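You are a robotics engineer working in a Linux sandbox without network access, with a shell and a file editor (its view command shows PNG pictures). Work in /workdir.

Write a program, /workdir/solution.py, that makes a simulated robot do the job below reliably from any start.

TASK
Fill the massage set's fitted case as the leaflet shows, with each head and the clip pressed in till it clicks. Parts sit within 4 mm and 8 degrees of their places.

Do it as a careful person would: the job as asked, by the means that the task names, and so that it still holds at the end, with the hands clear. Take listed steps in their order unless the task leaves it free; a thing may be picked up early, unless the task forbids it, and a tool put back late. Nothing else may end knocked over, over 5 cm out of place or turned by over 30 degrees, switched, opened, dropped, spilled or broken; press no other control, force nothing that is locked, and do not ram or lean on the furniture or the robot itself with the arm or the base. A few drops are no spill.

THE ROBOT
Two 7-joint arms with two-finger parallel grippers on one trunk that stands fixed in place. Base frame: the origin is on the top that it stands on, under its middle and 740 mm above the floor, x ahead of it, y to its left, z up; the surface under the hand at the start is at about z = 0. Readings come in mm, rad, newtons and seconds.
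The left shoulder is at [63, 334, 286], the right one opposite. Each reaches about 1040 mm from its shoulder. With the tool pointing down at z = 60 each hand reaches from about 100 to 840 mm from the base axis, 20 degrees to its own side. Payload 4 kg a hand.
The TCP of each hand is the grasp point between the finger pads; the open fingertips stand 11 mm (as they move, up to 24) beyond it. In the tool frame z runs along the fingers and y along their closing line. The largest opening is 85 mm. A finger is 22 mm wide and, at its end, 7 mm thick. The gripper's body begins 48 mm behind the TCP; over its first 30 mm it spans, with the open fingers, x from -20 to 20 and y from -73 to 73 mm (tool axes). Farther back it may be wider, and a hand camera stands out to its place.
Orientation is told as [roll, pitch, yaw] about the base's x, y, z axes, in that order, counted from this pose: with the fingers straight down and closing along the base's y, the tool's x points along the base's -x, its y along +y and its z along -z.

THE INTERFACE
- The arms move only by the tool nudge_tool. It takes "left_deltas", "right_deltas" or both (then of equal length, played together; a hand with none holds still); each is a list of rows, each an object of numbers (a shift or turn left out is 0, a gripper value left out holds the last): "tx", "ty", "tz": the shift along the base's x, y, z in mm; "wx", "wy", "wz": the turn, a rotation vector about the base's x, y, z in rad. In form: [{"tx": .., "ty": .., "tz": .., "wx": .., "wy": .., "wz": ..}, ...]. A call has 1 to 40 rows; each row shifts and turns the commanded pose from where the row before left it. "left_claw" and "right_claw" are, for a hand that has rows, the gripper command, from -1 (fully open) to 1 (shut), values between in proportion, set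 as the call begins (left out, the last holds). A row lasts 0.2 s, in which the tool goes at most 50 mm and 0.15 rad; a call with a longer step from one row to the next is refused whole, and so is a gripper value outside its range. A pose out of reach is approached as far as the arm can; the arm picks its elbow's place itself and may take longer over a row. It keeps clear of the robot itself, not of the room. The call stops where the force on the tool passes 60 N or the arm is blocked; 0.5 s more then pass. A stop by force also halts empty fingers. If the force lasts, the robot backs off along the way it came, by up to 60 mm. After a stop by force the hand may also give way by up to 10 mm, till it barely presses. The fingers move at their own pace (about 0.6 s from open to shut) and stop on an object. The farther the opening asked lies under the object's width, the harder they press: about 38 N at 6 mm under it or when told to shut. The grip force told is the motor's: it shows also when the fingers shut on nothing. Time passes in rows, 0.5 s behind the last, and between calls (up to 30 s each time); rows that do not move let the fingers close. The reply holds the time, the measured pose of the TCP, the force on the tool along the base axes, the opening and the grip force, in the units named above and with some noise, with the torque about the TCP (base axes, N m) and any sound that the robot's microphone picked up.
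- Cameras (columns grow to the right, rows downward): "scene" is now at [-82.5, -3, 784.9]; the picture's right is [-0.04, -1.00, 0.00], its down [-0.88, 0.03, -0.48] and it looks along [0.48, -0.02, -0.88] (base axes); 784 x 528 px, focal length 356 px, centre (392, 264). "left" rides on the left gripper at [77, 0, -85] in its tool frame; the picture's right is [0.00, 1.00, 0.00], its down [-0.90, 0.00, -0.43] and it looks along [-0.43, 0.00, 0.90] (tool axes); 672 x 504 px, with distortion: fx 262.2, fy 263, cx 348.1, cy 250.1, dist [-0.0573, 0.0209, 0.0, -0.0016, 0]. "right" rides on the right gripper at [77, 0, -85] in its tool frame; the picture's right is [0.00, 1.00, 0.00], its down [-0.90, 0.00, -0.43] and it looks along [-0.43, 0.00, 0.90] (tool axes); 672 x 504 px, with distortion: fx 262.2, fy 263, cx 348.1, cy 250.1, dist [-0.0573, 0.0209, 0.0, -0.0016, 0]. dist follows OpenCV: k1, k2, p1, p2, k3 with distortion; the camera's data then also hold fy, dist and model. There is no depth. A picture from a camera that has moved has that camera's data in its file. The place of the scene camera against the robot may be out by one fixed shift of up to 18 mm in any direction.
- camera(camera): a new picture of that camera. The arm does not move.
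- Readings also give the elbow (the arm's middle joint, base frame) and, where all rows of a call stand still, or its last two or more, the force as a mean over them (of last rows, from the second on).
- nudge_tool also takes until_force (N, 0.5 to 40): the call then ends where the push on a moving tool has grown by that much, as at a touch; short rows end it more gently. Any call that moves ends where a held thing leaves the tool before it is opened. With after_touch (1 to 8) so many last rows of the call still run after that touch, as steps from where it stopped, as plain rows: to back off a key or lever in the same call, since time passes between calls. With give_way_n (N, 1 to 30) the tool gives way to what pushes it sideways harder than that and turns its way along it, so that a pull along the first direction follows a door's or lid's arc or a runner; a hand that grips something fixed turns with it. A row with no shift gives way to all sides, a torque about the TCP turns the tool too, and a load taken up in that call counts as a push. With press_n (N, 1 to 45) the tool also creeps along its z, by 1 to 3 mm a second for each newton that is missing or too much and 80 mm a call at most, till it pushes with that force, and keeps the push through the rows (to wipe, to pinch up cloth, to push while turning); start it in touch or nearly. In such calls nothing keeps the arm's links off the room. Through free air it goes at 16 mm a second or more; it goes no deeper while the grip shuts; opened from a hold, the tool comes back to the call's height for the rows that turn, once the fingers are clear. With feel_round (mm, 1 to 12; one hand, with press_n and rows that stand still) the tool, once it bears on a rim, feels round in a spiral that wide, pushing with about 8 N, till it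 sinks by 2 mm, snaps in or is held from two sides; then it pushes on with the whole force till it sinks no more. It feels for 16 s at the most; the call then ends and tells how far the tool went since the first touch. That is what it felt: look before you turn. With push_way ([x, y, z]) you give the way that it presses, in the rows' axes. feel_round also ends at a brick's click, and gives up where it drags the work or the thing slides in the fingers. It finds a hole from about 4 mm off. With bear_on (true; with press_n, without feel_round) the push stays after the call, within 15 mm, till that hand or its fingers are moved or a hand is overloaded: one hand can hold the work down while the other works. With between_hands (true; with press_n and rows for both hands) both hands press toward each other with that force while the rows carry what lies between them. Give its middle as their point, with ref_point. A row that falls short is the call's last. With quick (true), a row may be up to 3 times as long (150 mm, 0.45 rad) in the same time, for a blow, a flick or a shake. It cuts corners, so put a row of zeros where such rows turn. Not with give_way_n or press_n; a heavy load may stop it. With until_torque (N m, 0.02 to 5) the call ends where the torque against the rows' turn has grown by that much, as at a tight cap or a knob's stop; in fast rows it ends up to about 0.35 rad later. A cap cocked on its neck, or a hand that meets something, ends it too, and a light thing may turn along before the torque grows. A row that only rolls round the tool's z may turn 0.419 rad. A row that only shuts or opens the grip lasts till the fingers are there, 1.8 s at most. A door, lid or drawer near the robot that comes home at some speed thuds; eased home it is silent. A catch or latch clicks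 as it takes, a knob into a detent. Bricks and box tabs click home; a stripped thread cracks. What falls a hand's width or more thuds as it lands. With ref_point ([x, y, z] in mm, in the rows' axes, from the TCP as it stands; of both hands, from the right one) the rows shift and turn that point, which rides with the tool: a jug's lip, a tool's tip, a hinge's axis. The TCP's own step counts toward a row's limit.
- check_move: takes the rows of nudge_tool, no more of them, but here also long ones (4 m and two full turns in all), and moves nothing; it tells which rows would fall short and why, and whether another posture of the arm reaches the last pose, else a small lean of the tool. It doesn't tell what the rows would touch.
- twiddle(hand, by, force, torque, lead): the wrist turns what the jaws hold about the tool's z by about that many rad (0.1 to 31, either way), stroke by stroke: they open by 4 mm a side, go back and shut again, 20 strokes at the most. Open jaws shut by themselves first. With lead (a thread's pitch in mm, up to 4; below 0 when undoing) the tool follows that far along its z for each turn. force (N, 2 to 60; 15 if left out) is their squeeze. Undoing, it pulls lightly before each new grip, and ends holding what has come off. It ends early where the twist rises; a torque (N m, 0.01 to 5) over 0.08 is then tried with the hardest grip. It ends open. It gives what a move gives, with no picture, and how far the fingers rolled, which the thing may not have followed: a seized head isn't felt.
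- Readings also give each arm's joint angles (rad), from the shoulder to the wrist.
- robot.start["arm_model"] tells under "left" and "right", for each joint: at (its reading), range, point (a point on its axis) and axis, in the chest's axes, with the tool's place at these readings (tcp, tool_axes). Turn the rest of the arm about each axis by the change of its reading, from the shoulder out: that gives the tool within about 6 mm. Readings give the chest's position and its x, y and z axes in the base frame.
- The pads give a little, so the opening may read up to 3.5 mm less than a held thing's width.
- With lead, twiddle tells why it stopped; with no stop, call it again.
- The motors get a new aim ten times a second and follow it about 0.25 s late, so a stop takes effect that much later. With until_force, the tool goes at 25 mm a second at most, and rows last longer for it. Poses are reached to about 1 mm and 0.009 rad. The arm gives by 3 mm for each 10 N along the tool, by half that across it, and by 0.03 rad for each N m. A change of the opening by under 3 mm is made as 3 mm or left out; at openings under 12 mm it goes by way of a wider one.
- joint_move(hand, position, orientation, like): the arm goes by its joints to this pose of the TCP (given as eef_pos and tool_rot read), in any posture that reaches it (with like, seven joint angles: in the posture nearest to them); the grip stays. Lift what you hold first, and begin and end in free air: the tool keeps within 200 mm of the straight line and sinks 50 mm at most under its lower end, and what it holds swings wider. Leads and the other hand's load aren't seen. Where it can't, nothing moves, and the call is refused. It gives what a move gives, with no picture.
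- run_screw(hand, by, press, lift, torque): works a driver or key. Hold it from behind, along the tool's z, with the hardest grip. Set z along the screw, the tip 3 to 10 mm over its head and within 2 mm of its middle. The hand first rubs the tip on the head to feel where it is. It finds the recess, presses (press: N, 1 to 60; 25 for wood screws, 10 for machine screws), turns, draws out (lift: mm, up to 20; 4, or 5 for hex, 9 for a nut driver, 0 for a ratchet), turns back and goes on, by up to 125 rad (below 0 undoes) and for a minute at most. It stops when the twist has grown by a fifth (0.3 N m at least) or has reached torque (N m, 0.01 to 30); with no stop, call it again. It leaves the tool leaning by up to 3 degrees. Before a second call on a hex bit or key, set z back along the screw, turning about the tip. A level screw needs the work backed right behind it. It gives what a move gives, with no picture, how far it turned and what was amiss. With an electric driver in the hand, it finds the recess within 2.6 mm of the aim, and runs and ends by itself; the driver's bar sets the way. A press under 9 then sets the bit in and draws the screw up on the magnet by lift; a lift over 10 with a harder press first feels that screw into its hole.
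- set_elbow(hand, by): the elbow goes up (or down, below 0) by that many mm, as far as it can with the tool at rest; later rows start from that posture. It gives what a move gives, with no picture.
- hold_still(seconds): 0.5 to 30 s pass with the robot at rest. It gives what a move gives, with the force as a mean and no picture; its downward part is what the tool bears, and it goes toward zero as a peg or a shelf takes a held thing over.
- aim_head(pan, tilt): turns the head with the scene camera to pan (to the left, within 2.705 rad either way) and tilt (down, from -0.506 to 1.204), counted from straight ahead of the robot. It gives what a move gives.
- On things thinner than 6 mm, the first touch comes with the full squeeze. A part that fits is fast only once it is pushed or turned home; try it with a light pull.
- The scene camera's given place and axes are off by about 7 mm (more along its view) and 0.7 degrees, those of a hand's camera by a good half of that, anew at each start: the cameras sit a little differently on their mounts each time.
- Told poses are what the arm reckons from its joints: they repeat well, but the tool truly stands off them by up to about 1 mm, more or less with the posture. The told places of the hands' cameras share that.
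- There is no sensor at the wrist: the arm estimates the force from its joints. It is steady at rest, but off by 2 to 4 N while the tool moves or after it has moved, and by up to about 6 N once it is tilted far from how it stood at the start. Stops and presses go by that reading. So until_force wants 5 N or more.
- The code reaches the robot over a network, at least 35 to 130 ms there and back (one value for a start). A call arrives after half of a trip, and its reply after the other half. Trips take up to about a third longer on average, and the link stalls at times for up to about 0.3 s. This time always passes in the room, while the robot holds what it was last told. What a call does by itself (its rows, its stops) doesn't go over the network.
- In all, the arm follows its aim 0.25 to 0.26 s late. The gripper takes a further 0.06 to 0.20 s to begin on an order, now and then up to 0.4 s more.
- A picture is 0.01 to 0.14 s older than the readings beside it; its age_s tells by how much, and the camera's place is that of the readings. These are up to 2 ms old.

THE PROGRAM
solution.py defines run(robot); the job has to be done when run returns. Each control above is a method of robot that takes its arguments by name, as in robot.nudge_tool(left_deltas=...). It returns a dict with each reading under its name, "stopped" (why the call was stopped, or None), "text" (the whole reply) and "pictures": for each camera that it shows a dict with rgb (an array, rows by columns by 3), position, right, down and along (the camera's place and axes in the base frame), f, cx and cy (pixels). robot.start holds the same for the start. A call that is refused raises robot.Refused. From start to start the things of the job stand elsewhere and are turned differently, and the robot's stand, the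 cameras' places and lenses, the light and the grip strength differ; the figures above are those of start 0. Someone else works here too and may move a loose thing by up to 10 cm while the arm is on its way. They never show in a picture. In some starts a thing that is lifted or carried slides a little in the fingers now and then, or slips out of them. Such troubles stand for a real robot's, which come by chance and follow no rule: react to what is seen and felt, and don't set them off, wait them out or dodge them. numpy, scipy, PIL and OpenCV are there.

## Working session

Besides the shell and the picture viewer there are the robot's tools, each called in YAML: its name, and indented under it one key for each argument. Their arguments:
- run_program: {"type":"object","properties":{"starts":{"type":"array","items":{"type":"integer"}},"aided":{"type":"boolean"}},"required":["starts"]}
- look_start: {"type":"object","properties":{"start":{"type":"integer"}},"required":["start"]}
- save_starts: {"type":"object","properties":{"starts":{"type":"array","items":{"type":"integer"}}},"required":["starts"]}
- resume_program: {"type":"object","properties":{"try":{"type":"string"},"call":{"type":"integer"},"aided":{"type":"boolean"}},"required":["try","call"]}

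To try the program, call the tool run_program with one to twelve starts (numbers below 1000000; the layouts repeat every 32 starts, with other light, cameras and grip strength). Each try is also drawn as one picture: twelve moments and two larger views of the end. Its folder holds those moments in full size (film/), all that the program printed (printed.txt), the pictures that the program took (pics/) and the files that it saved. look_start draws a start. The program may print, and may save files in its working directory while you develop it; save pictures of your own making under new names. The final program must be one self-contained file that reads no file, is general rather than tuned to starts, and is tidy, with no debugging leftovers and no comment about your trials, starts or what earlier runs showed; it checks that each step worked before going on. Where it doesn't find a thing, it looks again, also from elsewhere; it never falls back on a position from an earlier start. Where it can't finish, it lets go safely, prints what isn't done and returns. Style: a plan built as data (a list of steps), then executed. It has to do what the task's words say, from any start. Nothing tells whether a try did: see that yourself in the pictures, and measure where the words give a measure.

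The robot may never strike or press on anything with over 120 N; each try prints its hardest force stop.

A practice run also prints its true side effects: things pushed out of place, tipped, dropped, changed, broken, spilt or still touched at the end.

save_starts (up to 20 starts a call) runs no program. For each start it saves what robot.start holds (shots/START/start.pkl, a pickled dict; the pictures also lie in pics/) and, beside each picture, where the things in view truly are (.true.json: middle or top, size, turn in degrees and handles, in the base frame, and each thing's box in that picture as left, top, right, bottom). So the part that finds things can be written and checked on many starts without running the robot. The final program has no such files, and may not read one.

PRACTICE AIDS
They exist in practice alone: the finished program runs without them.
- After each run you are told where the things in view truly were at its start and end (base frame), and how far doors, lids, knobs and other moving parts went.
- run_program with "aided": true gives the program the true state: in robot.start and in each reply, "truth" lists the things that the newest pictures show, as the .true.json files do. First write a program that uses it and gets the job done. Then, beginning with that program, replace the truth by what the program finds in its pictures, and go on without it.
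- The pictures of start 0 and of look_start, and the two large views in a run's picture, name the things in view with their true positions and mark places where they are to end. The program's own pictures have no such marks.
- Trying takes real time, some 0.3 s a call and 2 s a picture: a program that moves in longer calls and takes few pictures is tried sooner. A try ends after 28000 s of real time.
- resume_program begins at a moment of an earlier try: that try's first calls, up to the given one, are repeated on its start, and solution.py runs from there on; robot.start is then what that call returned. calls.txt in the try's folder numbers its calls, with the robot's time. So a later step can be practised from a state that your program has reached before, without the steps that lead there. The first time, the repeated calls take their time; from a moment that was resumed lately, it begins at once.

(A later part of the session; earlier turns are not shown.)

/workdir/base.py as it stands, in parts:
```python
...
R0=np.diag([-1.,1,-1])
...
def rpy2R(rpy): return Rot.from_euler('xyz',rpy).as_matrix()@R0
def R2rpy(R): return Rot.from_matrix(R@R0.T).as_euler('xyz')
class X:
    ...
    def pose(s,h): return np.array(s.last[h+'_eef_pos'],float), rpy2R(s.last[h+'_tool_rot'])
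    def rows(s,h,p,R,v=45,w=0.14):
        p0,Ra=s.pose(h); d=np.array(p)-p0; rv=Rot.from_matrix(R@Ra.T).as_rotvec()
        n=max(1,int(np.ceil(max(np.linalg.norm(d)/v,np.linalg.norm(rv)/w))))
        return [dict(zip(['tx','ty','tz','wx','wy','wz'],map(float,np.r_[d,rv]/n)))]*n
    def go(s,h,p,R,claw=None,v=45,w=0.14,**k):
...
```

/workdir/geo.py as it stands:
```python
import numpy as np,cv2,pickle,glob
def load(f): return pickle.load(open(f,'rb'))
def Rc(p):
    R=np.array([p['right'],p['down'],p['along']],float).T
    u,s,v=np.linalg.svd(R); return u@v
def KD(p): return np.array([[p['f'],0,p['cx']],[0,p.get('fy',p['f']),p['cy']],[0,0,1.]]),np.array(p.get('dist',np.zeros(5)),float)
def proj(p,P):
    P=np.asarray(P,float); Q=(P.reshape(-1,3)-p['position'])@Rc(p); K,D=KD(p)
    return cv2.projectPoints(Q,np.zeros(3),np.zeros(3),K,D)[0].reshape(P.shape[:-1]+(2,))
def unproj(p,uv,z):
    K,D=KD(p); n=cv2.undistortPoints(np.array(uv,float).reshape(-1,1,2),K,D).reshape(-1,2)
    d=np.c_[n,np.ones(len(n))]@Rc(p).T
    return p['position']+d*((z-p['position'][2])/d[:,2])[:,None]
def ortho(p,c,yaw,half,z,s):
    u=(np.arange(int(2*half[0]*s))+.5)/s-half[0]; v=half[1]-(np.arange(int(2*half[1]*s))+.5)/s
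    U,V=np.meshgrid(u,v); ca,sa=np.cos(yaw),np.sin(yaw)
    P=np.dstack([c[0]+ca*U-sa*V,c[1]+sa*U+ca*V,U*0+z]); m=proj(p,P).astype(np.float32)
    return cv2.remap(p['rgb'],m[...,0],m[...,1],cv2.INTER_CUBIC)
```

View /workdir/tmp/a.png

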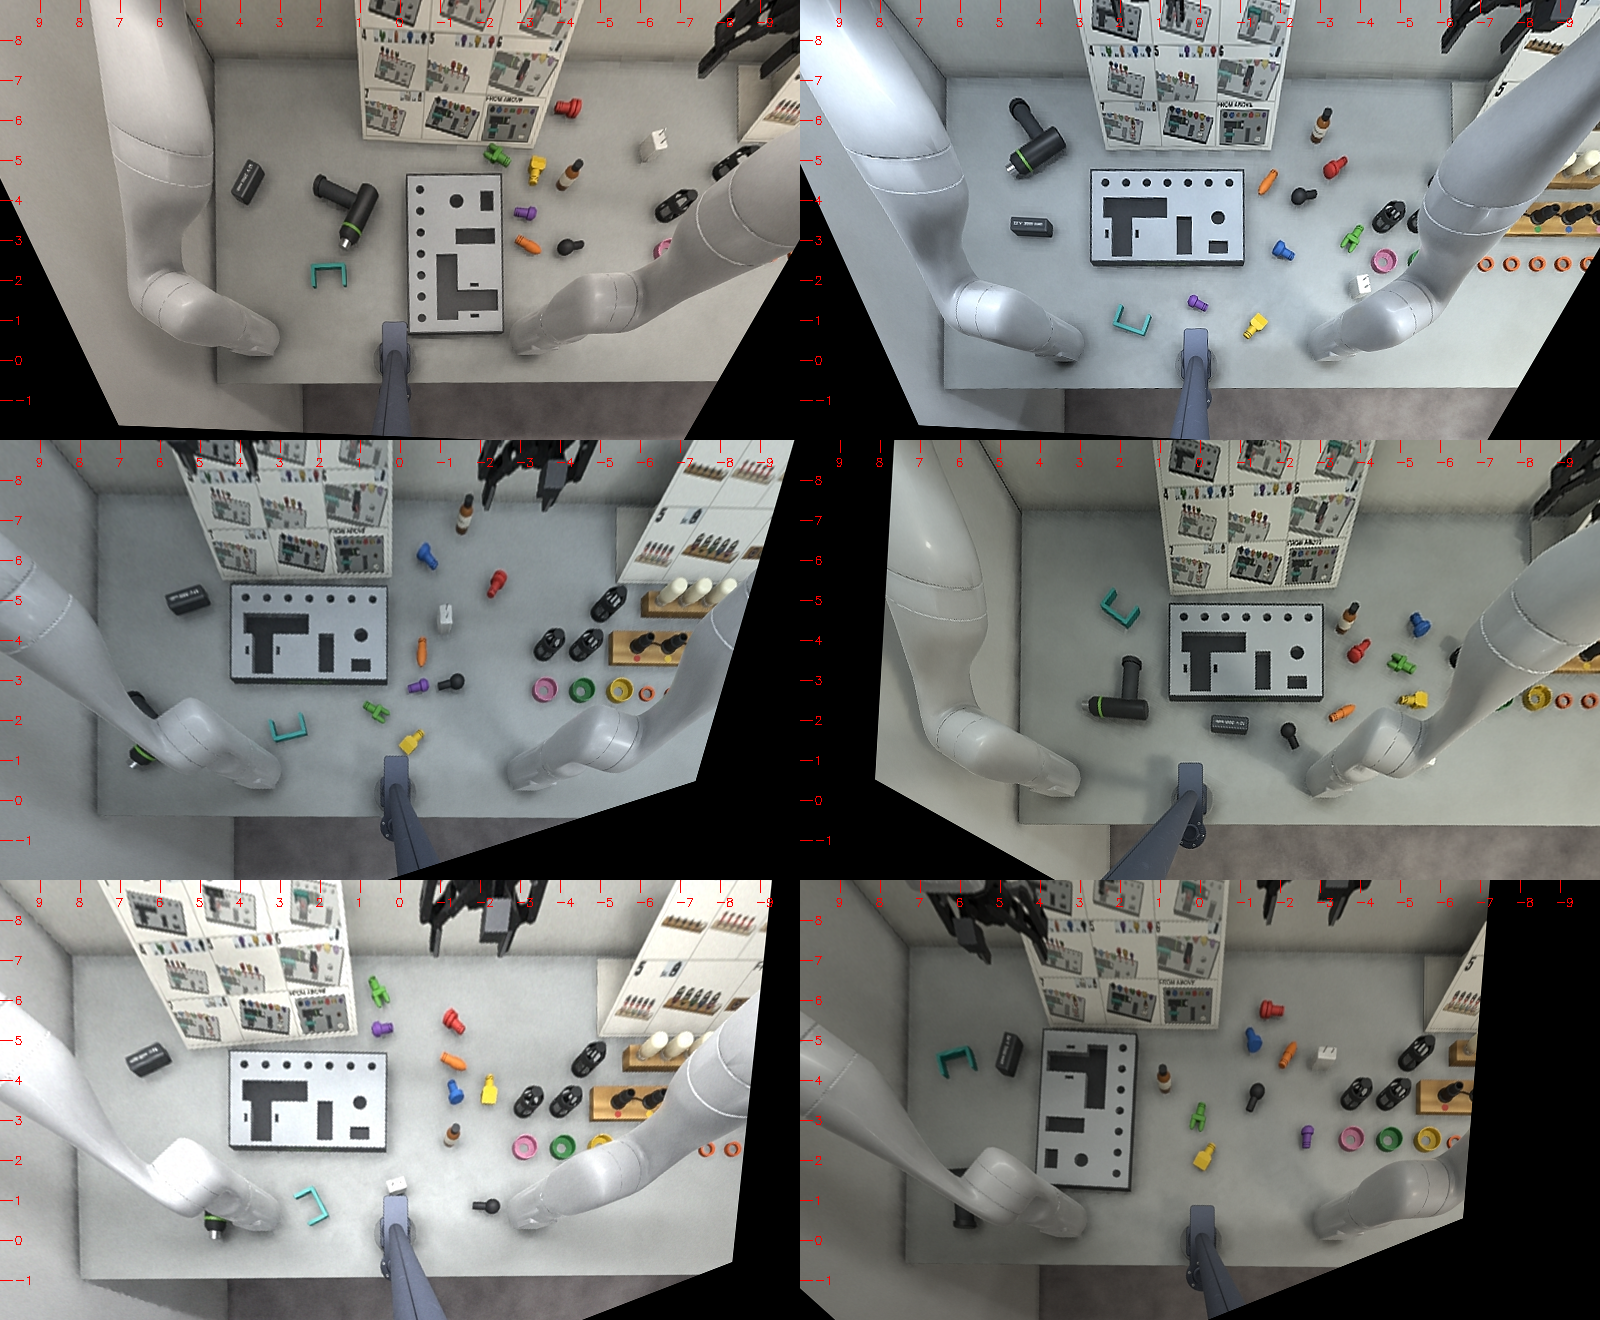

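View /workdir/runs/005_start1/film.png

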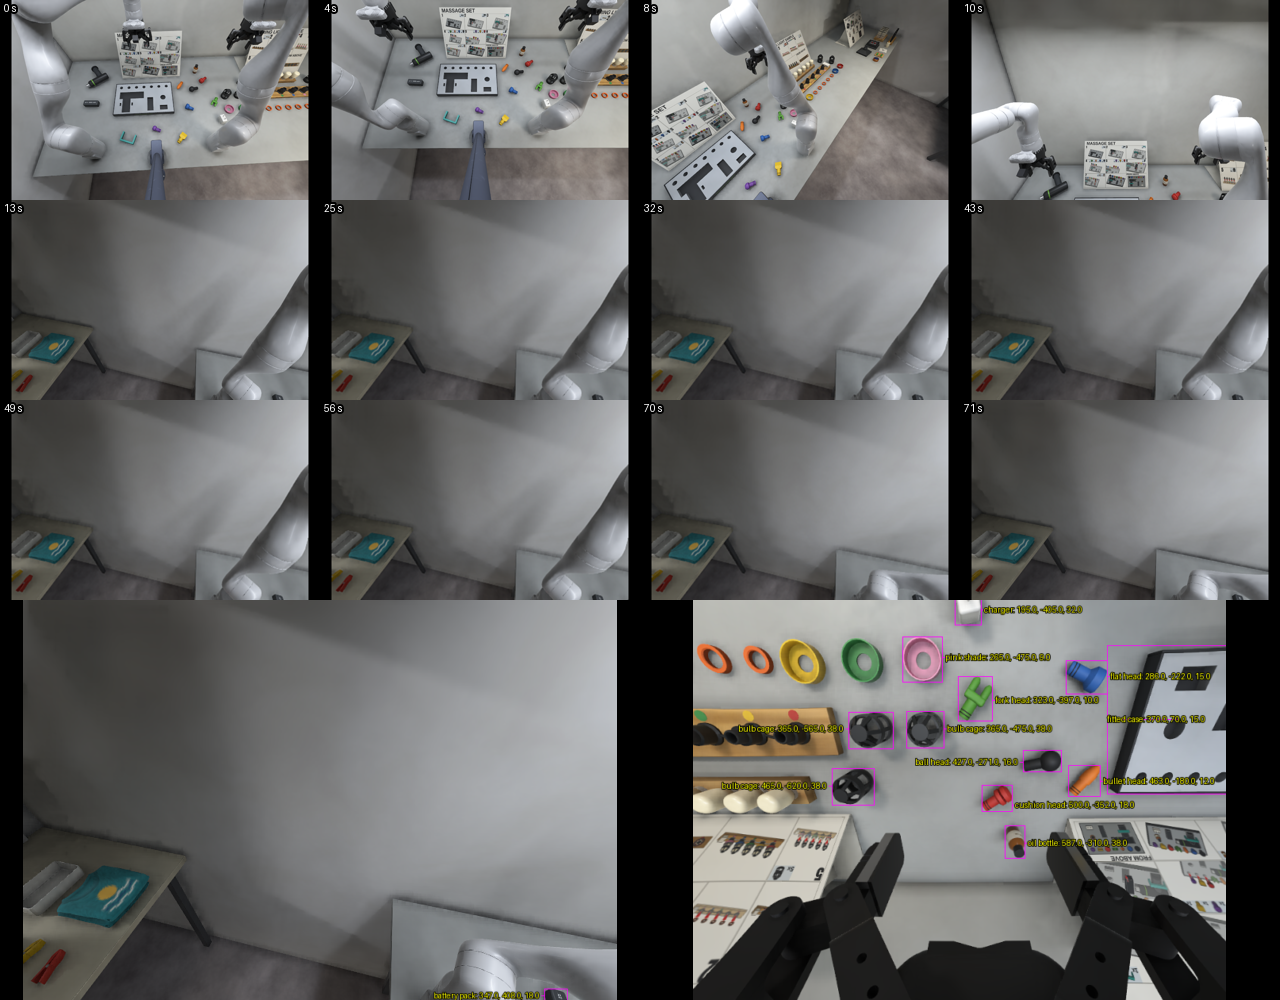

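```bash
cd /workdir; cat > kin0.py <<'E'
class Kin:
    def __init__(s,m,chest):
        s.at=np.array(m['at']); s.lo,s.hi=np.array(m['range']).T
        s.pt=np.array(m['point'])+chest; ax=np.array(m['axis']); s.ax=ax/np.linalg.norm(ax,axis=1)[:,None]
        s.tcp=np.array(m['tcp'])+chest; u,_,v=np.linalg.svd(np.array(m['tool_axes']).T); s.R=u@v
        s.K=np.array([np.cross(np.eye(3),a) for a in s.ax]); s.K2=s.K@s.K
    def fk(s,q):
        q=np.atleast_2d(q); n=len(q); R=np.tile(np.eye(3),(n,1,1)); t=np.zeros((n,3)); P=np.zeros((n,7,3)); A=np.zeros((n,7,3))
        for i in range(7):
            P[:,i]=R@s.pt[i]+t; A[:,i]=R@s.ax[i]; d=(q[:,i]-s.at[i])[:,None,None]
            R=R@(np.eye(3)+np.sin(d)*s.K[i]+(1-np.cos(d))*s.K2[i]); t=P[:,i]-R@s.pt[i]
        return R@s.tcp+t,R@s.R,P,A
    def ik(s,p,R,q,it=40):
        q=np.atleast_2d(np.array(q,float))
        for _ in range(it):
            tp,tR,P,A=s.fk(q)
            e=np.c_[(p-tp)/400,Rot.from_matrix(R@tR.transpose(0,2,1)).as_rotvec()]
            J=np.concatenate([np.cross(A,tp[:,None]-P)/400,A],2).transpose(0,2,1)
            dq=(J.transpose(0,2,1)@np.linalg.solve(J@J.transpose(0,2,1)+1e-4*np.eye(6),e[...,None]))[...,0]
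            q=np.clip(q+dq*np.minimum(1,.4/np.abs(dq).max(1,keepdims=True).clip(1e-9)),s.lo+.03,s.hi-.03)
        return q,np.linalg.norm(e,axis=1)
E
python3 -c "
exec(open('base.py').read()); exec(open('kin0.py').read())
from geo import *
st=load('shots/1/start.pkl')
K={h:Kin(st['arm_model'][h],np.array(st['chest position'])) for h in('left','right')}
np.set_printoptions(precision=2,suppress=True,linewidth=200)
for f in sorted(glob.glob('runs/005_start1/p0*.pkl'))[5:]:
    r=load(f)['reading']; h='left' if f[-8:-4] in('_gun','pack','clip') else 'right'
    p,R,P,A=K[h].fk(r[h+'_joint angles'])
    print(h,np.array(r[h+'_eef_pos']),p[0]-r[h+'_eef_pos'],Rot.from_matrix(R[0]@rpy2R(r[h+'_tool_rot']).T).as_rotvec()*1000,np.array(r[h+'_joint angles']),r[h+'_elbow'])
for h in K:
    p,R,P,A=K[h].fk(np.zeros(7)); print(p,R,P,A,sep='\n')
for s in range(22):
    st=load(f'shots/{s}/start.pkl'); print(s,st['left_joint angles'],st['left_elbow'],st['right_joint angles'],st['right_elbow'])
"
```

```text
Traceback (most recent call last):
  File "<string>", line 9, in <module>
    p,R,P,A=K[h].fk(r[h+'_joint angles'])
                    ~^^^^^^^^^^^^^^^^^^^
KeyError: 'right_joint angles'
```

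```bash
cd /workdir; python3 -c "
from geo import *
print(load('runs/005_start1/p006_bullet.pkl')['reading'].keys()); print(load('runs/005_start1/p006_bullet.pkl')['reading']['text'])
for s in range(0,22,2):
    st=load(f'shots/{s}/start.pkl'); print(s,st['left_joint angles'],st['left_elbow'],st['right_joint angles'],st['right_elbow'])
"
cat > exp3.py <<'E'
def run(robot):
    np.set_printoptions(precision=2,suppress=True,linewidth=200)
    x=X(robot); st=robot.start
    K={h:Kin(st['arm_model'][h],np.array(st['chest position'])) for h in('left','right')}
    def show(h,tag):
        r=x.last; p,R,P,A=K[h].fk(r[h+'_joint angles'])
        print(tag,h,np.array(r[h+'_eef_pos']),'fkerr',p[0]-r[h+'_eef_pos'],Rot.from_matrix(R[0]@rpy2R(r[h+'_tool_rot']).T).as_rotvec()*1000,np.array(r[h+'_joint angles']),r[h+'_elbow'],r['clock'],r['stopped'])
    def jm(h,p,rpy,seed):
        q,e=K[h].ik(np.array(p,float),rpy2R(rpy),seed); print('want',q[0],e)
        try:
            x.last=robot.joint_move(hand=h,position=[float(v) for v in p],orientation=[float(v) for v in rpy],like=q[0].tolist()); show(h,'jm')
        except robot.Refused as e: print('refused',e)
    for h in K:
        p,R,P,A=K[h].fk(np.zeros(7)); print(p,R,P,A,sep='\n')
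    jm('left',[350,200,200],[0,0,0],[.4,.5,0,1.6,0,1.1,0])
    print(x.last['text'])
    x.go('left',[350,200,100],rpy2R([0,0,0])); show('left','nudge')
    x.go('left',[350,200,200],rpy2R([0,0,0])); show('left','nudge')
    jm('left',[350,200,200],[0,0,0],[-.4,.5,1.,1.6,0,1.1,2])
    x.go('left',[350,200,100],rpy2R([0,0,0])); show('left','nudge')
    x.go('left',[350,200,200],rpy2R([0,0,0])); show('left','nudge')
    x.last=robot.hold_still(seconds=2); show('left','hold')
    jm('left',[350,200,200],[0,0,2.5],[.4,.5,0,1.6,0,1.1,0])
    jm('left',[350,200,200],[0,0,-2.5],[.4,.5,0,1.6,0,1.1,0])
    jm('left',[350,200,200],[0,0,-1],[.4,.5,0,1.6,0,1.1,0])
    jm('right',[300,-200,200],[.785,0,0],[0,.5,0,1.6,0,1.1,0])
    jm('right',[300,-200,200],[0,0,1.5],[0,.5,0,1.6,0,1.1,0])
    jm('right',[400,-400,200],[0,0,1.5],[0,.5,0,1.6,0,1.1,0])
    print(robot.check_move(left_deltas=[dict(tx=-300,ty=0,tz=-100)]))
    print(robot.check_move(left_deltas=[dict(tx=-200,ty=-200,tz=-150)]+[dict(tx=-10)]*15))
    print(robot.check_move(left_deltas=[dict(tx=0,ty=-400)]+[dict(tx=5,ty=-20)]*15))
    print(robot.check_move(left_deltas=[dict(tx=0,ty=-20)]))
E
cat base.py kin0.py exp3.py > solution.py
```

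```text
dict_keys(['stopped', 'text', 'taken', 'truth'])
taken
0 [0.604, 0.836, -0.264, 0.483, 0.201, 1.833, 2.414] [318.9, 158.0, 569.1] [0.023, 0.136, 0.579, 1.641, -0.075, 1.389, -2.576] [120.1, -334.9, 701.9]
2 [-0.44, 0.606, -1.206, 1.414, 0.562, 1.499, 2.4] [267.9, 437.9, 634.9] [-0.304, 0.335, -0.983, 1.48, 0.281, 1.473, 2.461] [185.0, -377.9, 685.0]
4 [-0.63, 0.492, -1.19, 1.525, 0.459, 1.433, 2.56] [211.1, 452.0, 658.9] [-0.314, 0.349, -0.969, 1.588, 0.291, 1.358, 2.452] [190.0, -381.0, 683.0]
6 [-0.497, 0.201, -0.944, 1.641, 0.166, 1.384, 2.674] [125.1, 375.1, 698.9] [0.031, 0.398, -0.653, 1.559, 0.25, 1.271, 2.423] [219.0, -331.9, 674.9]
8 [-0.735, 0.599, -1.347, 1.424, 0.583, 1.567, 2.571] [224.9, 493.0, 637.0] [0.358, 0.187, -0.356, 1.541, 0.066, 1.426, 2.424] [133.0, -309.0, 700.0]
10 [0.152, 0.316, -0.435, 1.501, 0.134, 1.354, 2.546] [188.0, 316.9, 687.0] [-0.511, 0.517, -1.159, 1.415, 0.473, 1.508, 2.515] [231.9, -437.1, 655.0]
12 [0.34, 0.408, -0.375, 1.23, 0.147, 1.531, 2.445] [217.0, 279.9, 673.0] [-0.918, 0.778, -1.642, 1.777, 0.784, 1.475, 2.295] [227.1, -569.0, 589.9]
14 [-0.883, 0.637, -1.51, 1.693, 0.644, 1.436, 2.429] [207.1, 527.0, 628.1] [0.087, 0.342, -0.576, 1.388, 0.185, 1.466, 2.485] [197.9, -324.0, 682.9]
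16 [-0.007, 0.267, -0.567, 1.456, 0.143, 1.461, 2.581] [167.8, 336.9, 693.1] [-0.337, 0.346, -1.021, 1.513, 0.3, 1.447, 2.45] [186.9, -382.9, 683.8]
18 [-0.267, 0.529, -0.888, 1.433, 0.41, 1.372, 2.506] [257.9, 392.0, 652.0] [-0.496, 0.298, -1.107, 1.545, 0.269, 1.461, 2.52] [160.0, -394.0, 690.1]
20 [0.756, 0.417, -0.12, 1.429, 0.051, 1.295, 2.264] [188.1, 217.2, 671.0] [1.813, -0.73, 1.166, 1.784, 0.667, 1.67, 2.454] [135.0, -596.0, 602.9]
```

run_program:
  starts: [1]
  aided: true

```text
start 1: the program ran to its end; ended at 42 s after 17 calls; force stops 0; side effects: none; picture: runs/006_start1/film.png
truly, at the start (base frame, mm): fitted case middle [370.0, 70.0, 15.0], turned -90.0 degrees; display massage gun middle [566.0, 426.0, 24.0], turned 125.0 degrees; battery pack middle [347.0, 408.0, 18.0], turned 177.0 degrees; charger middle [195.0, -405.0, 32.0], turned -170.0 degrees; oil bottle middle [587.0, -310.0, 38.0], turned -146.0 degrees; ball head middle [427.0, -271.0, 16.0], turned -74.0 degrees; flat head middle [286.0, -222.0, 15.0], turned -42.0 degrees; bullet head middle [463.0, -180.0, 12.0], turned -36.0 degrees; fork head middle [323.0, -397.0, 10.0], turned -124.0 degrees; cushion head middle [500.0, -352.0, 18.0], turned -54.0 degrees; wedge head middle [98.0, -146.0, 11.0], turned 48.0 degrees; dome head middle [156.0, -4.0, 14.0], turned -116.0 degrees; holding clip middle [115.0, 160.0, 10.0], turned -109.0 degrees; leaflet middle [649.0, 18.0, 133.0], turned -90.0 degrees; bulb cage middle [365.0, -475.0, 38.0], turned -90.0 degrees; bulb cage middle [365.0, -565.0, 38.0], turned -90.0 degrees
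truly, at the end (base frame, mm): fitted case middle [370.0, 70.0, 15.0], turned -90.0 degrees; display massage gun middle [566.0, 426.0, 24.0], turned 125.0 degrees; battery pack middle [347.0, 408.0, 18.0], turned 177.0 degrees; charger middle [195.0, -405.0, 32.0], turned -170.0 degrees; oil bottle middle [587.0, -310.0, 38.0], turned -146.0 degrees; ball head middle [427.0, -271.0, 16.0], turned -74.0 degrees; flat head middle [286.0, -222.0, 15.0], turned -42.0 degrees; bullet head middle [463.0, -180.0, 12.0], turned -36.0 degrees; fork head middle [323.0, -397.0, 10.0], turned -124.0 degrees; cushion head middle [500.0, -352.0, 18.0], turned -54.0 degrees; wedge head middle [98.0, -146.0, 11.0], turned 48.0 degrees; dome head middle [156.0, -4.0, 14.0], turned -116.0 degrees; holding clip middle [115.0, 160.0, 10.0], turned -109.0 degrees; bulb cage middle [365.0, -475.0, 38.0], turned -90.0 degrees; bulb cage middle [365.0, -565.0, 38.0], turned -90.0 degrees; pink shade middle [265.0, -475.0, 9.0], turned -90.0 degrees
'foot_top_z': [0.0, 76.0]}, {'name': 'pink shade', 'centre': [265.0, -475.0, 9.0], 'size': [58.0, 58.0, 17.0], 'yaw': -90.0, 'tilt': 0, 'foot_top_z': [0.0, 17.0]}], 'pictures': {}}
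{'stopped': None, 'text': 'every row is in reach', 'every row is in reach': '', 'truth': [{'name': 'fitted case', 'centre': [370.0, 70.0, 15.0], 'size': [380.0, 230.0, 30.0], 'yaw': -90.0, 'tilt': 0, 'foot_top_z': [0.0, 30.0]}, {'name': 'display massage gun', 'centre': [566.0, 426.0, 24.0], 'size': [155.0, 144.0, 48.0], 'yaw': 125.0, 'tilt': 0, 'foot_top_z': [0.0, 48.0]}, {'name': 'battery pack', 'centre': [347.0, 408.0, 18.0], 'size': [35.0, 92.0, 35.0], 'yaw': 177.0, 'tilt': 0, 'foot_top_z': [0.0, 35.0]}, {'name': 'charger', 'centre': [195.0, -405.0, 32.0], 'size': [45.0, 29.0, 64.0], 'yaw': -170.0, 'tilt': 0, 'foot_top_z': [0.0, 64.0]}, {'name': 'oil bottle', 'centre': [587.0, -310.0, 38.0], 'size': [32.0, 32.0, 75.0], 'yaw': -146.0, 'tilt': 0, 'foot_top_z': [0.0, 75.0]}, {'name': 'ball head', 'centre': [427.0, -271.0, 16.0], 'size': [38.0, 38.0, 66.0], 'yaw': -74.0, 'tilt': 78, 'foot_top_z': [-9.0, 41.0]}, {'name': 'flat head', 'centre': [286.0, -222.0, 15.0], 'size': [36.0, 36.0, 52.0], 'yaw': -42.0, 'tilt': 78, 'foot_top_z': [-15.0, 45.0]}, {'name': 'bullet head', 'centre': [463.0, -180.0, 12.0], 'size': [24.0, 24.0, 68.0], 'yaw': -36.0, 'tilt': 90, 'foot_top_z': [0.0, 24.0]}, {'name': 'fork head', 'centre': [323.0, -397.0, 10.0], 'size': [36.0, 20.0, 66.0], 'yaw': -124.0, 'tilt': 94, 'foot_top_z': [-3.0, 22.0]}, {'name': 'cushion head', 'centre': [500.0, -352.0, 18.0], 'size': [35.0, 35.0, 58.0], 'yaw': -54.0, 'tilt': 90, 'foot_top_z': [0.0, 35.0]}, {'name': 'wedge head', 'centre': [98.0, -146.0, 11.0], 'size': [34.0, 22.0, 66.0], 'yaw': 48.0, 'tilt': 90, 'foot_top_z': [0.0, 22.0]}, {'name': 'dome head', 'centre': [156.0, -4.0, 14.0], 'size': [30.0, 30.0, 51.0], 'yaw': -116.0, 'tilt': 81, 'foot_top_z': [-5.0, 32.0]}, {'name': 'holding clip', 'centre': [115.0, 160.0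, 10.0], 'size': [82.0, 20.0, 54.0], 'yaw': -109.0, 'tilt': 90, 'foot_top_z': [0.0, 20.0]}, {'name': 'bulb cage', 'centre': [365.0, -475.0, 38.0], 'size': [51.0, 51.0, 76.0], 'yaw': -90.0, 'tilt': 0, 'foot_top_z': [0.0, 76.0]}, {'name': 'bulb cage', 'centre': [365.0, -565.0, 38.0], 'size': [51.0, 51.0, 76.0], 'yaw': -90.0, 'tilt': 0, 'foot_top_z': [0.0, 76.0]}, {'name': 'pink shade', 'centre': [265.0, -475.0, 9.0], 'size': [58.0, 58.0, 17.0], 'yaw': -90.0, 'tilt': 0, 'foot_top_z': [0.0, 17.0]}], 'pictures': {}}
```

```bash
cd /workdir; cat $(ls -d runs/* | tail -1)/printed.txt | cut -c1-700
```

```text
[[  60.01  328.51 1330.32]]
[[[-1.  0.  0.]
  [-0. -1. -0.]
  [ 0. -0.  1.]]]
[[[  60.    329.9   157.4 ]
  [  59.99  335.29  285.7 ]
  [  59.98  341.69  496.09]
  [  60.01  335.29  706.51]
  [  60.03  328.87  914.91]
  [  60.01  328.68 1020.82]
  [  60.02  328.5  1188.22]]]
[[[ 0.  0. -1.]
  [-0.  1.  0.]
  [-0.  0.  1.]
  [-0.  1.  0.]
  [-0. -0.  1.]
  [-0.  1.  0.]
  [ 0. -0.  1.]]]
[[  59.97 -328.82 1330.4 ]]
[[[-1. -0. -0.]
  [ 0. -1. -0.]
  [-0. -0.  1.]]]
[[[  60.   -330.1   157.4 ]
  [  60.04 -335.45  285.7 ]
  [  60.01 -341.86  496.1 ]
  [  59.98 -335.48  706.51]
  [  59.99 -329.15  914.95]
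  [  59.98 -328.96 1020.9 ]
  [  59.98 -328.81 1188.4 ]]]
[[[ 0.  0.  1.]
  [ 0.  1.  0.]
  [ 0.  0. -1.]
  [ 0.  1.  0.]
  [ 0.  0. -1.]
  [ 0.  1.  0.]
  [ 0.  0. -1.]]]
want [-0.15  0.22 -0.66  2.04  0.17  0.93  2.53] [0.]
jm left [350.4 200.3 199.7] fkerr [ 0.08  0.24 -0.14] [ 0.08 -0.2   0.02] [-0.15  0.22 -0.66  2.05  0.17  0.93  2.54] [147.1, 350.0, 697.0] 3.3 None
clock: 3.3
left_eef_pos: [350.4, 200.3, 199.7]
left_tool_rot: [-0.002, 0.0, -0.002]
left_force: [1.5, -0.1, 1.0]
left_moment: [0.13, 0.16, -0.14]
left_finger_gap: 85.3
left_grasp_force: 0.0
left_joint angles: [-0.148, 0.222, -0.661, 2.046, 0.168, 0.925, 2.541]
left_elbow: [147.1, 350.0, 697.0]
right_eef_pos: [459.6, -432.8, 330.5]
right_tool_rot: [-0.002, 0.0, 0.0]
right_force: [0.0, 0.0, 0.1]
right_moment: [0.0, 0.0, 0.0]
right_finger_gap: 85.3
right_grasp_force: 0.0
right_joint angles: [0.565, 0.396, 1.208, 1.522, -0.37, 1.477, -2.492]
right_elbow: [207.0, -247.9, 672.2]
chest position: [0.0, -0.1, 285.7]
chest axes: [[1.0, 0.0, 0.0], [0.0, 1.0, 0.0], [0.0, 0.0, 1.0]]
head pan, tilt: [-0.052, 1.082]
go left [350 200 100] err [-0.9  0.2  0. ] [-0.  0. -0.] F [1.0, -0.7, 1.3] gap 85.3 None t 4.5
nudge left [349.1 200.2 100. ] fkerr [-0.03 -0.52  0.11] [-0.78 -0.87 -0.41] [-0.    0.44 -0.54  2.2   0.39  0.59  2.32] [235.1, 336.9, 669.2] 4.5 None
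go left [350 200 200] err [ 0.1 -0.6  0.9] [ 0.   -0.01  0.  ] F [0.7, -0.5, -1.0] gap 85.3 None t 5.8
nudge left [350.1 199.4 200.9] fkerr [-0.58  0.29 -0.33] [1.06 2.76 2.24] [-0.16  0.22 -0.69  2.05  0.18  0.93  2.52] [146.1, 350.9, 697.0] 5.8 None
want [ 0.87  0.17  0.53  2.08 -0.11  0.92  2.85] [0.]
jm left [349.6 200.3 200.2] fkerr [ 0.03 -0.73 -0.12] [-0.76 -1.77 -1.64] [ 0.81  0.17  0.45  2.07 -0.09  0.92  2.83] [114.0, 282.1, 699.9] 9.5 None
go left [350 200 100] err [ 0.3  0.1 -0.5] [ 0.01 -0.    0.  ] F [-0.7, -0.3, 0.7] gap 85.3 None t 10.7
nudge left [350.3 200.1  99.5] fkerr [ 0.69 -0.53  0.16] [-0.35 -1.58 -1.18] [ 0.63  0.38  0.26  2.23 -0.17  0.56  2.9 ] [190.0, 243.0, 675.9] 10.7 None
go left [350 200 200] err [ 0.1 -0.2  1. ] [-0.01 -0.01 -0.01] F [-0.3, -0.3, -0.7] gap 85.3 None t 11.9
nudge left [350.1 199.8 201. ] fkerr [ 0.54 -0.48 -0.09] [-0.54 -0.79 -1.22] [ 0.61  0.15  0.23  2.07 -0.05  0.91  2.79] [117.1, 297.0, 701.2] 11.9 None
hold left [350.1 199.8 200.6] fkerr [ 0.21 -0.31 -0.38] [-0.52 -1.37  0.72] [ 0.61  0.16  0.23  2.07 -0.05  0.91  2.79] [118.1, 295.8, 700.9] 14.6 None
want [ 0.36  0.17 -0.07  2.06  0.01  0.92  0.21] [0.]
jm left [349.8 200.2 199.9] fkerr [0.48 0.06 0.42] [-0.65 -1.42 -0.27] [ 0.36  0.16 -0.07  2.06  0.02  0.92  0.21] [125.8, 311.0, 701.0] 22.9 None
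want [ 0.61  0.16  0.22  2.07 -0.04  0.92 -1.01] [0.]
jm left [349.9 200.1 199.9] fkerr [-0.18 -0.02 -0.21] [-0.04 -0.51  0.91] [ 0.56  0.16  0.17  2.07 -0.04  0.91 -1.01] [119.9, 299.0, 700.9] 27.2 None
want [ 0.89  0.17  0.55  2.08 -0.11  0.92 -2.42] [0.]
jm left [350.1 200.2 199.4] fkerr [ 0.1  -0.01  0.3 ] [ 0.23 -0.06  1.26] [ 0.83  0.17  0.48  2.08 -0.1   0.92 -2.44] [112.9, 280.1, 699.9] 32.2 None
want [ 0.12  0.27  0.58  2.4  -0.92  1.18 -2.01] [0.]
jm right [ 299.6 -199.6  200.4] fkerr [-0.04 -0.05  0.15] [-0.59 -0.16 -0.69] [ 0.12  0.27  0.57  2.4  -0.92  1.18 -2.01] [174.0, -322.7, 691.0] 35.2 None
want [ 0.63  0.06  0.15  2.18 -0.01  0.9  -2.12] [0.]
jm right [ 300.2 -200.1  200. ] fkerr [-0.08 -0.53 -0.44] [-1.98  1.04 -0.81] [ 0.69  0.07  0.21  2.18 -0.01  0.9  -2.12] [84.9, -315.8, 706.0] 38.7 None
want [ 0.13  0.23  0.4   1.99 -0.11  0.94 -1.31] [0.]
jm right [ 399.4 -400.4  199.8] fkerr [0.23 0.3  0.19] [0.68 0.42 0.69] [ 0.11  0.23  0.39  2.   -0.11  0.94 -1.31] [157.2, -325.0, 695.0] 41.9 None
{'stopped': None, 'text': 'left hand would fall short: row 1 (row 1: joint 4 at its end (1 is at the shoulder); short by 133.0 mm and 0.0 rad; no clear posture reaches the last pose from here; it does with the tool turned by [0.262, -0.052, 0.0] rad about the base axes)', 'left hand would fall short': 'row 1 (row 1: joint 4 at its end (1 is at the shoulder); short by 133.0 mm and 0.0 rad; no clear posture reaches the last pose from here; it does with the tool turned by [0.262, -0.052, 0.0] rad about the base axes)', 'truth': [{'name': 'fitted case', 'centre': [370.0, 70.0, 15.0], 'size': [380.0, 230.0, 30.0], 'yaw': -90.0, 'tilt': 0, 'foot_top_z': [0.0, 30.0]}, {'name': 'display massage gun'
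{'stopped': None, 'text': "left hand would fall short: row 7, 8, 9, 10, 11, 12, 13, 14, 15, 16 (row 7: the arm would meet the robot's body; short by 9.0 mm and 0.0 rad; no clear posture reaches the last pose from here)", 'left hand would fall short': "row 7, 8, 9, 10, 11, 12, 13, 14, 15, 16 (row 7: the arm would meet the robot's body; short by 9.0 mm and 0.0 rad; no clear posture reaches the last pose from here)", 'truth': [{'name': 'fitted case', 'centre': [370.0, 70.0, 15.0], 'size': [380.0, 230.0, 30.0], 'yaw': -90.0, 'tilt': 0, 'foot_top_z': [0.0, 30.0]}, {'name': 'display massage gun', 'centre': [566.0, 426.0, 24.0], 'size': [155.0, 144.0, 48.0], 'yaw': 125.0, 'tilt': 0, 'foot_top_z': [
{'stopped': None, 'text': 'left hand would fall short: row 6, 7, 8, 9, 10, 11, 12, 13, 14, 15, 16 (row 6: joint 7 at its end (1 is at the shoulder); short by 15.0 mm and 0.0 rad; no clear posture reaches the last pose from here)', 'left hand would fall short': 'row 6, 7, 8, 9, 10, 11, 12, 13, 14, 15, 16 (row 6: joint 7 at its end (1 is at the shoulder); short by 15.0 mm and 0.0 rad; no clear posture reaches the last pose from here)', 'truth': [{'name': 'fitted case', 'centre': [370.0, 70.0, 15.0], 'size': [380.0, 230.0, 30.0], 'yaw': -90.0, 'tilt': 0, 'foot_top_z': [0.0, 30.0]}, {'name': 'display massage gun', 'centre': [566.0, 426.0, 24.0], 'size': [155.0, 144.0, 48.0], 'yaw': 125.0, 'tilt'
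{'stopped': None, 'text': 'every row is in reach', 'every row is in reach': '', 'truth': [{'name': 'fitted case', 'centre': [370.0, 70.0, 15.0], 'size': [380.0, 230.0, 30.0], 'yaw': -90.0, 'tilt': 0, 'foot_top_z': [0.0, 30.0]}, {'name': 'display massage gun', 'centre': [566.0, 426.0, 24.0], 'size': [155.0, 144.0, 48.0], 'yaw': 125.0, 'tilt': 0, 'foot_top_z': [0.0, 48.0]}, {'name': 'battery pack', 'centre': [347.0, 408.0, 18.0], 'size': [35.0, 92.0, 35.0], 'yaw': 177.0, 'tilt': 0, 'foot_top_z': [0.0, 35.0]}, {'name': 'charger', 'centre': [195.0, -405.0, 32.0], 'size': [45.0, 29.0, 64.0], 'yaw': -170.0, 'tilt': 0, 'foot_top_z': [0.0, 64.0]}, {'name': 'oil bottle', 'centre': [587.0, -310.0, 38.
```

```bash
cd /workdir
cat > base2.py <<'E'
class Y(X):
    def __init__(s,robot):
        X.__init__(s,robot); st=robot.start
        s.K={h:Kin(st['arm_model'][h],np.array(st['chest position'])) for h in('left','right')}
        np.set_printoptions(precision=2,suppress=True,linewidth=200)
    def jm(s,h,p,R):
        rng=np.random.default_rng(0); seeds=np.array([0,.4,0,1.7,0,1.1,0])+rng.uniform(-1,1,(60,7))*[1,.2,1,.3,.5,.3,3]
        q,e=s.K[h].ik(np.array(p,float),R,seeds); P=s.K[h].fk(q)[2]
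        c=e*1e4-P[:,3,2]/50+np.maximum(0,np.abs(q)-(s.K[h].hi-.4)).sum(1)*10+.3*np.abs(q-s.last[h+'_joint angles']).sum(1)
        q=q[np.argmin(c)]
        s.last=s.r.joint_move(hand=h,position=[float(v) for v in p],orientation=R2rpy(R).tolist(),like=q.tolist())
        print('jm',h,np.round(p),q,s.last['stopped'])
    def pic(s,c,name=None):
        p=dict(s.r.camera(camera=c)['pictures'][c]); p['reading']={k:v for k,v in s.last.items() if k!='pictures'}; p['cam']=c
        pickle.dump(p,open(f'p{s.n:03d}_{name or c}.pkl','wb')); s.n+=1
        return p
def Rz(d): return Rot.from_euler('z',d,degrees=True).as_matrix()
def Rx(d): return Rot.from_euler('x',d,degrees=True).as_matrix()
def Ry(d): return Rot.from_euler('y',d,degrees=True).as_matrix()
E
cat > exp4.py <<'E'
def run(robot):
    x=Y(robot); robot.aim_head(pan=0,tilt=1.1)
    T={t['name']:t for t in robot.start['truth']}
    # case views for both cameras
    for h,park in (('left',[350,400,300]),('right',[350,-400,300])):
        for p,yaw,pitch in (((430,70,180),0,25),((330,150,130),0,5),((330,0,130),0,5),((370,70,150),90,0),((370,70,150),-90,0),((330,70,120),0,-20)):
            x.jm(h,p,Rz(yaw)@Ry(pitch)@R0); x.pic(h,'case')
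        x.jm(h,park,R0)
    def hand(name,off,s0,hole):
        t=T[name]; d=Rz(t['yaw']+off)@[1.,0,0]
        R=Rz(t['yaw']+off+180)@R0
        g=np.array(t['centre'])+d*(t['size'][2]/2-10); g[2]=27
        x.jm('right',g+[0,0,80],R); x.go('right',g+[0,0,80],R,claw=0.); x.pic('right','pre')
        x.go('right',g,R,v=20); x.go('right',g,R,claw=1.); x.pic('right','grip'); x.go('right',g+[0,0,130],R); x.pic('right','lift')
        RA=Rx(45)@Rz(90)@R0; RB=Rx(-45)@R0; H=np.array([280,0,180.])
        x.jm('right',H,RA)
        end=H+RA@[10,0,27-t['centre'][2]]
        pb=end+RB@[0,0,-31-23]
        x.jm('left',pb+RB@[0,0,-70],RB); x.go('left',pb+RB@[0,0,-70],RB,claw=-0.2); x.pic('left','hoB'); x.pic('right','hoA')
        print(robot.check_move(left_deltas=x.rows('left',pb,RB,5))['text'])
        x.go('left',pb,RB,v=15); x.pic('right','hoA'); x.go('left',pb,RB,claw=1.); print(x.last['left_grasp_force'],x.last['right_force'])
        x.go('right',H,RA,claw=-.3); x.go('right',H+RA@[20,0,-50],RA); x.pic('left','inB'); x.pic('right','inA');  x.pic('scene')
        x.jm('right',[300,-300,250],R0)
        RI=Rz(90)@R0; c=np.array([370+85,70+150-50*hole,30+54.])
        x.jm('left',c+[0,0,60],RI); x.go('left',c+[0,0,6],RI,v=15); x.go('left',c+[0,0,6],RI); x.pic('left','ins')
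        for k in range(4):
            p,_=x.pose('left'); x.go('left',[c[0],c[1],max(p[2]-30,c[2]-34)],RI,v=2,until_force=10); print([l for l in x.last['text'].split('\n') if 'sound' in l or 'click' in l])
            if any('click' in l for l in x.last['text'].split('\n')): break
        x.pic('left','done')
        p,_=x.pose('left'); x.go('left',p,RI,claw=-.2); x.go('left',p+[0,0,80],RI); x.pic('left','after')
    hand('bullet head',0,0,2)
    hand('wedge head',90,0,5)
E
cat base.py kin0.py base2.py exp4.py > solution.py
```

```text
(no output)
```

run_program:
  starts: [1]
  aided: true

```text
start 1: the program ran to its end; ended at 240 s after 97 calls; force stops 0; side effects: none; picture: runs/007_start1/film.png
truly, at the start (base frame, mm): fitted case middle [370.0, 70.0, 15.0], turned -90.0 degrees; display massage gun middle [566.0, 426.0, 24.0], turned 125.0 degrees; battery pack middle [347.0, 408.0, 18.0], turned 177.0 degrees; charger middle [195.0, -405.0, 32.0], turned -170.0 degrees; oil bottle middle [587.0, -310.0, 38.0], turned -146.0 degrees; ball head middle [427.0, -271.0, 16.0], turned -74.0 degrees; flat head middle [286.0, -222.0, 15.0], turned -42.0 degrees; bullet head middle [463.0, -180.0, 12.0], turned -36.0 degrees; fork head middle [323.0, -397.0, 10.0], turned -124.0 degrees; cushion head middle [500.0, -352.0, 18.0], turned -54.0 degrees; wedge head middle [98.0, -146.0, 11.0], turned 48.0 degrees; dome head middle [156.0, -4.0, 14.0], turned -116.0 degrees; holding clip middle [115.0, 160.0, 10.0], turned -109.0 degrees; leaflet middle [649.0, 18.0, 133.0], turned -90.0 degrees; bulb cage middle [365.0, -475.0, 38.0], turned -90.0 degrees; bulb cage middle [365.0, -565.0, 38.0], turned -90.0 degrees
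truly, at the end (base frame, mm): fitted case middle [370.0, 70.0, 15.0], turned -90.0 degrees; display massage gun middle [566.0, 426.0, 24.0], turned 125.0 degrees; battery pack middle [347.0, 408.0, 18.0], turned 177.0 degrees; charger middle [195.0, -405.0, 32.0], turned -170.0 degrees; oil bottle middle [587.0, -310.0, 38.0], turned -146.0 degrees; ball head middle [427.0, -271.0, 16.0], turned -74.0 degrees; flat head middle [286.0, -222.0, 15.0], turned -42.0 degrees; bullet head middle [409.0, -173.0, 12.0], turned 59.0 degrees; fork head middle [323.0, -397.0, 10.0], turned -124.0 degrees; cushion head middle [500.0, -352.0, 18.0], turned -54.0 degrees; wedge head middle [98.0, -146.0, 11.0], turned 48.0 degrees; dome head middle [156.0, -4.0, 14.0], turned -116.0 degrees; holding clip middle [115.0, 160.0, 10.0], turned -109.0 degrees; leaflet middle [649.0, 18.0, 133.0], turned -90.0 degrees; bulb cage middle [365.0, -475.0, 38.0], turned -90.0 degrees; pink shade middle [265.0, -475.0, 9.0], turned -90.0 degrees
8] [ 0.  0. -0.] F [-4.7, 0.3, 13.7] gap 0.0 None t 165.6
[]
go left [455.  119.9  51.8] err [ 2.8 -0.1 -1.1] [-0.01 -0.01  0.  ] F [2.5, 0.3, 8.2] gap 43.2 None t 167.5
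go left [455.  119.9 131.8] err [-2.2  0.7 -3.6] [-0.    0.01  0.  ] F [-0.4, -0.8, 0.1] gap 51.3 None t 168.5
jm right [  81. -131.  107.] [ 0.57  0.34 -1.08  2.5   0.61  0.54  0.24] None
go right [  80.9 -130.6  107. ] err [ 0.1 -0.7  0. ] [ 0.  0. -0.] F [2.9, 3.0, -1.3] gap 42.4 None t 176.8
go right [  80.9 -130.6   27. ] err [-0.1  1.1 69.7] [-0.  0. -0.] F [3.3, 2.0, -1.8] gap 42.4 None t 178.6
go right [  80.9 -130.6   27. ] err [ 0.6  1.8 65.7] [-0.01  0.   -0.  ] F [2.5, 3.4, 1.0] gap 0.0 None t 180.0
go right [  80.9 -130.6  157. ] err [-0.2 -0.1  0.1] [ 0.  0. -0.] F [2.2, -0.1, -2.0] gap 0.0 None t 181.2
jm right [280.   0. 180.] [ 0.15  0.33 -0.38  2.43 -1.6   0.55 -0.58] None
jm left [280.  92. 249.] [ 0.37  0.03  0.3   2.4  -1.04  0.97 -2.48] None
go left [280.   91.9 249.3] err [-0.5 -0.6 -0.4] [-0.   -0.01 -0.  ] F [-0.3, -0.5, 0.6] gap 51.3 None t 201.6
every row is in reach
go left [280.   42.4 199.8] err [0.3 0.1 0.7] [ 0.    0.01 -0.  ] F [-2.0, -0.1, 2.0] gap 51.3 None t 203.7
go left [280.   42.4 199.8] err [ 0.2 -0.1  0.3] [ 0.   -0.    0.01] F [-1.7, 0.2, 0.8] gap 0.0 None t 205.2
29.1 [2.0, 1.6, -1.0]
go right [280.   0. 180.] err [ 0.1  0.  -0.1] [-0.  0. -0.] F [1.9, 1.5, -0.7] gap 55.9 None t 206.6
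go right [280.  -49.5 201.2] err [-0.4  0.8  0.7] [-0. -0. -0.] F [1.7, 2.6, -1.4] gap 55.9 None t 207.6
jm right [ 300 -300  250] [-1.29  0.5  -1.9   2.11  0.5   1.24  2.32] None
jm left [455. -30. 144.] [ 0.8   0.68  0.1   1.43 -0.08  1.04  0.89] None
go left [455. -30.  90.] err [ 0.2 -0.1 -0.4] [-0. -0.  0.] F [-0.7, -1.6, 1.0] gap 0.0 None t 228.8
go left [455. -30.  90.] err [-0.2  0.6 -0.3] [-0.   -0.   -0.01] F [-1.5, -1.3, 0.7] gap 0.0 None t 229.6
go left [455.  -30.   59.7] err [ 0.2 -0.2  0.3] [0. 0. 0.] F [0.2, -0.5, 1.2] gap 0.0 None t 233.6
[]
go left [455. -30.  50.] err [-0.1 -0.2  1.7] [0. 0. 0.] F [-1.1, -0.1, 5.2] gap 0.0 None t 235.5
[]
go left [455. -30.  50.] err [-0.1 -0.2  1.7] [0. 0. 0.] F [-2.2, 0.7, 8.9] gap 0.0 None t 236.3
[]
go left [455. -30.  50.] err [-0.1 -0.2  1.7] [0. 0. 0.] F [-3.3, 1.8, 12.6] gap 0.0 None t 237.2
[]
go left [454.9 -30.2  51.7] err [-0.4  0.1 -3.1] [-0.01  0.    0.  ] F [-3.0, -0.6, 6.5] gap 52.1 None t 239.1
go left [454.9 -30.2 131.7] err [ 0.5  0.6 -2.5] [-0.  0.  0.] F [-0.5, 0.4, 0.0] gap 50.8 None t 240.1
```

```bash
cd /workdir; tail -n +15 $(ls -d runs/* | tail -1)/printed.txt | cut -c1-260 | head -34
```

```text
jm right [ 482. -194.  107.] [ 0.47  0.57  0.23  1.81 -0.17  0.78 -0.78] None
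go right [ 482.4 -194.1  107. ] err [-0.1 -0.5  0.8] [0. 0. 0.] F [3.9, 2.4, -0.7] gap 42.4 None t 114.9
go right [ 482.4 -194.1   27. ] err [ 0.4  0.1 -0.5] [0. 0. 0.] F [0.1, 2.4, -0.8] gap 42.4 None t 116.7
go right [ 482.4 -194.1   27. ] err [ 0.1 -0.1  0.2] [ 0.   -0.   -0.01] F [0.9, 2.5, -1.7] gap 0.0 None t 118.0
go right [ 482.4 -194.1  157. ] err [ 0.3  0.  -0.2] [ 0.   -0.01 -0.  ] F [2.6, 1.9, -1.4] gap 0.0 None t 119.4
jm right [280.   0. 180.] [ 0.5   0.3   0.05  2.44 -1.59  0.7  -0.59] None
jm left [280.  91. 250.] [ 1.21  0.02  1.17  2.42 -1.03  1.   -2.46] None
go left [280.   91.2 250. ] err [-0.1 -0.   0.1] [-0.   -0.    0.01] F [-1.2, -1.8, 2.5] gap 51.3 None t 129.3
every row is in reach
go left [280.   41.7 200.5] err [ 0.5  0.4 -0.4] [ 0.    0.   -0.01] F [-1.5, 0.4, 1.6] gap 51.3 None t 131.4
go left [280.   41.7 200.5] err [ 0.1 -0.2  0.3] [-0.   -0.01  0.01] F [-0.4, -0.4, 1.9] gap 0.0 None t 132.9
29.6 [1.8, 0.3, -0.4]
go right [280.   0. 180.] err [ 0.2 -0.2  0.2] [ 0.    0.   -0.01] F [1.6, 0.0, -1.5] gap 55.6 None t 134.3
go right [280.  -49.5 201.2] err [-0.2 -0.2 -0. ] [0.01 0.   0.  ] F [-0.5, 1.0, -1.4] gap 55.6 None t 135.3
jm right [ 300 -300  250] [-1.29  0.5  -1.9   2.11  0.5   1.24  2.32] None
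jm left [455. 120. 144.] [ 0.76  0.52  0.4   1.76 -0.25  0.91  1.32] None
go left [455. 120.  90.] err [0.2 0.8 0.4] [ 0.  0. -0.] F [-0.6, -0.9, 1.9] gap 0.0 None t 157.4
go left [455. 120.  90.] err [ 0.1 -0.2  0.5] [-0.01 -0.01  0.01] F [-0.9, -0.6, 0.6] gap 0.0 None t 158.3
go left [455.  120.   60.5] err [-0.5 -0.3 -0.9] [ 0.  0. -0.] F [0.0, -0.4, 0.8] gap 0.0 None t 162.3
[]
go left [455. 120.  50.] err [-0.1 -0.1  1.8] [ 0.  0. -0.] F [-1.6, -0.2, 7.2] gap 0.0 None t 163.9
[]
go left [455. 120.  50.] err [ 0.  -0.1  1.8] [ 0.  0. -0.] F [-3.6, 0.2, 9.9] gap 0.0 None t 164.7
[]
go left [455. 120.  50.] err [ 0.  -0.1  1.8] [ 0.  0. -0.] F [-4.7, 0.3, 13.7] gap 0.0 None t 165.6
[]
go left [455.  119.9  51.8] err [ 2.8 -0.1 -1.1] [-0.01 -0.01  0.  ] F [2.5, 0.3, 8.2] gap 43.2 None t 167.5
go left [455.  119.9 131.8] err [-2.2  0.7 -3.6] [-0.    0.01  0.  ] F [-0.4, -0.8, 0.1] gap 51.3 None t 168.5
jm right [  81. -131.  107.] [ 0.57  0.34 -1.08  2.5   0.61  0.54  0.24] None
go right [  80.9 -130.6  107. ] err [ 0.1 -0.7  0. ] [ 0.  0. -0.] F [2.9, 3.0, -1.3] gap 42.4 None t 176.8
go right [  80.9 -130.6   27. ] err [-0.1  1.1 69.7] [-0.  0. -0.] F [3.3, 2.0, -1.8] gap 42.4 None t 178.6
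go right [  80.9 -130.6   27. ] err [ 0.6  1.8 65.7] [-0.01  0.   -0.  ] F [2.5, 3.4, 1.0] gap 0.0 None t 180.0
go right [  80.9 -130.6  157. ] err [-0.2 -0.1  0.1] [ 0.  0. -0.] F [2.2, -0.1, -2.0] gap 0.0 None t 181.2
jm right [280.   0. 180.] [ 0.15  0.33 -0.38  2.43 -1.6   0.55 -0.58] None
```

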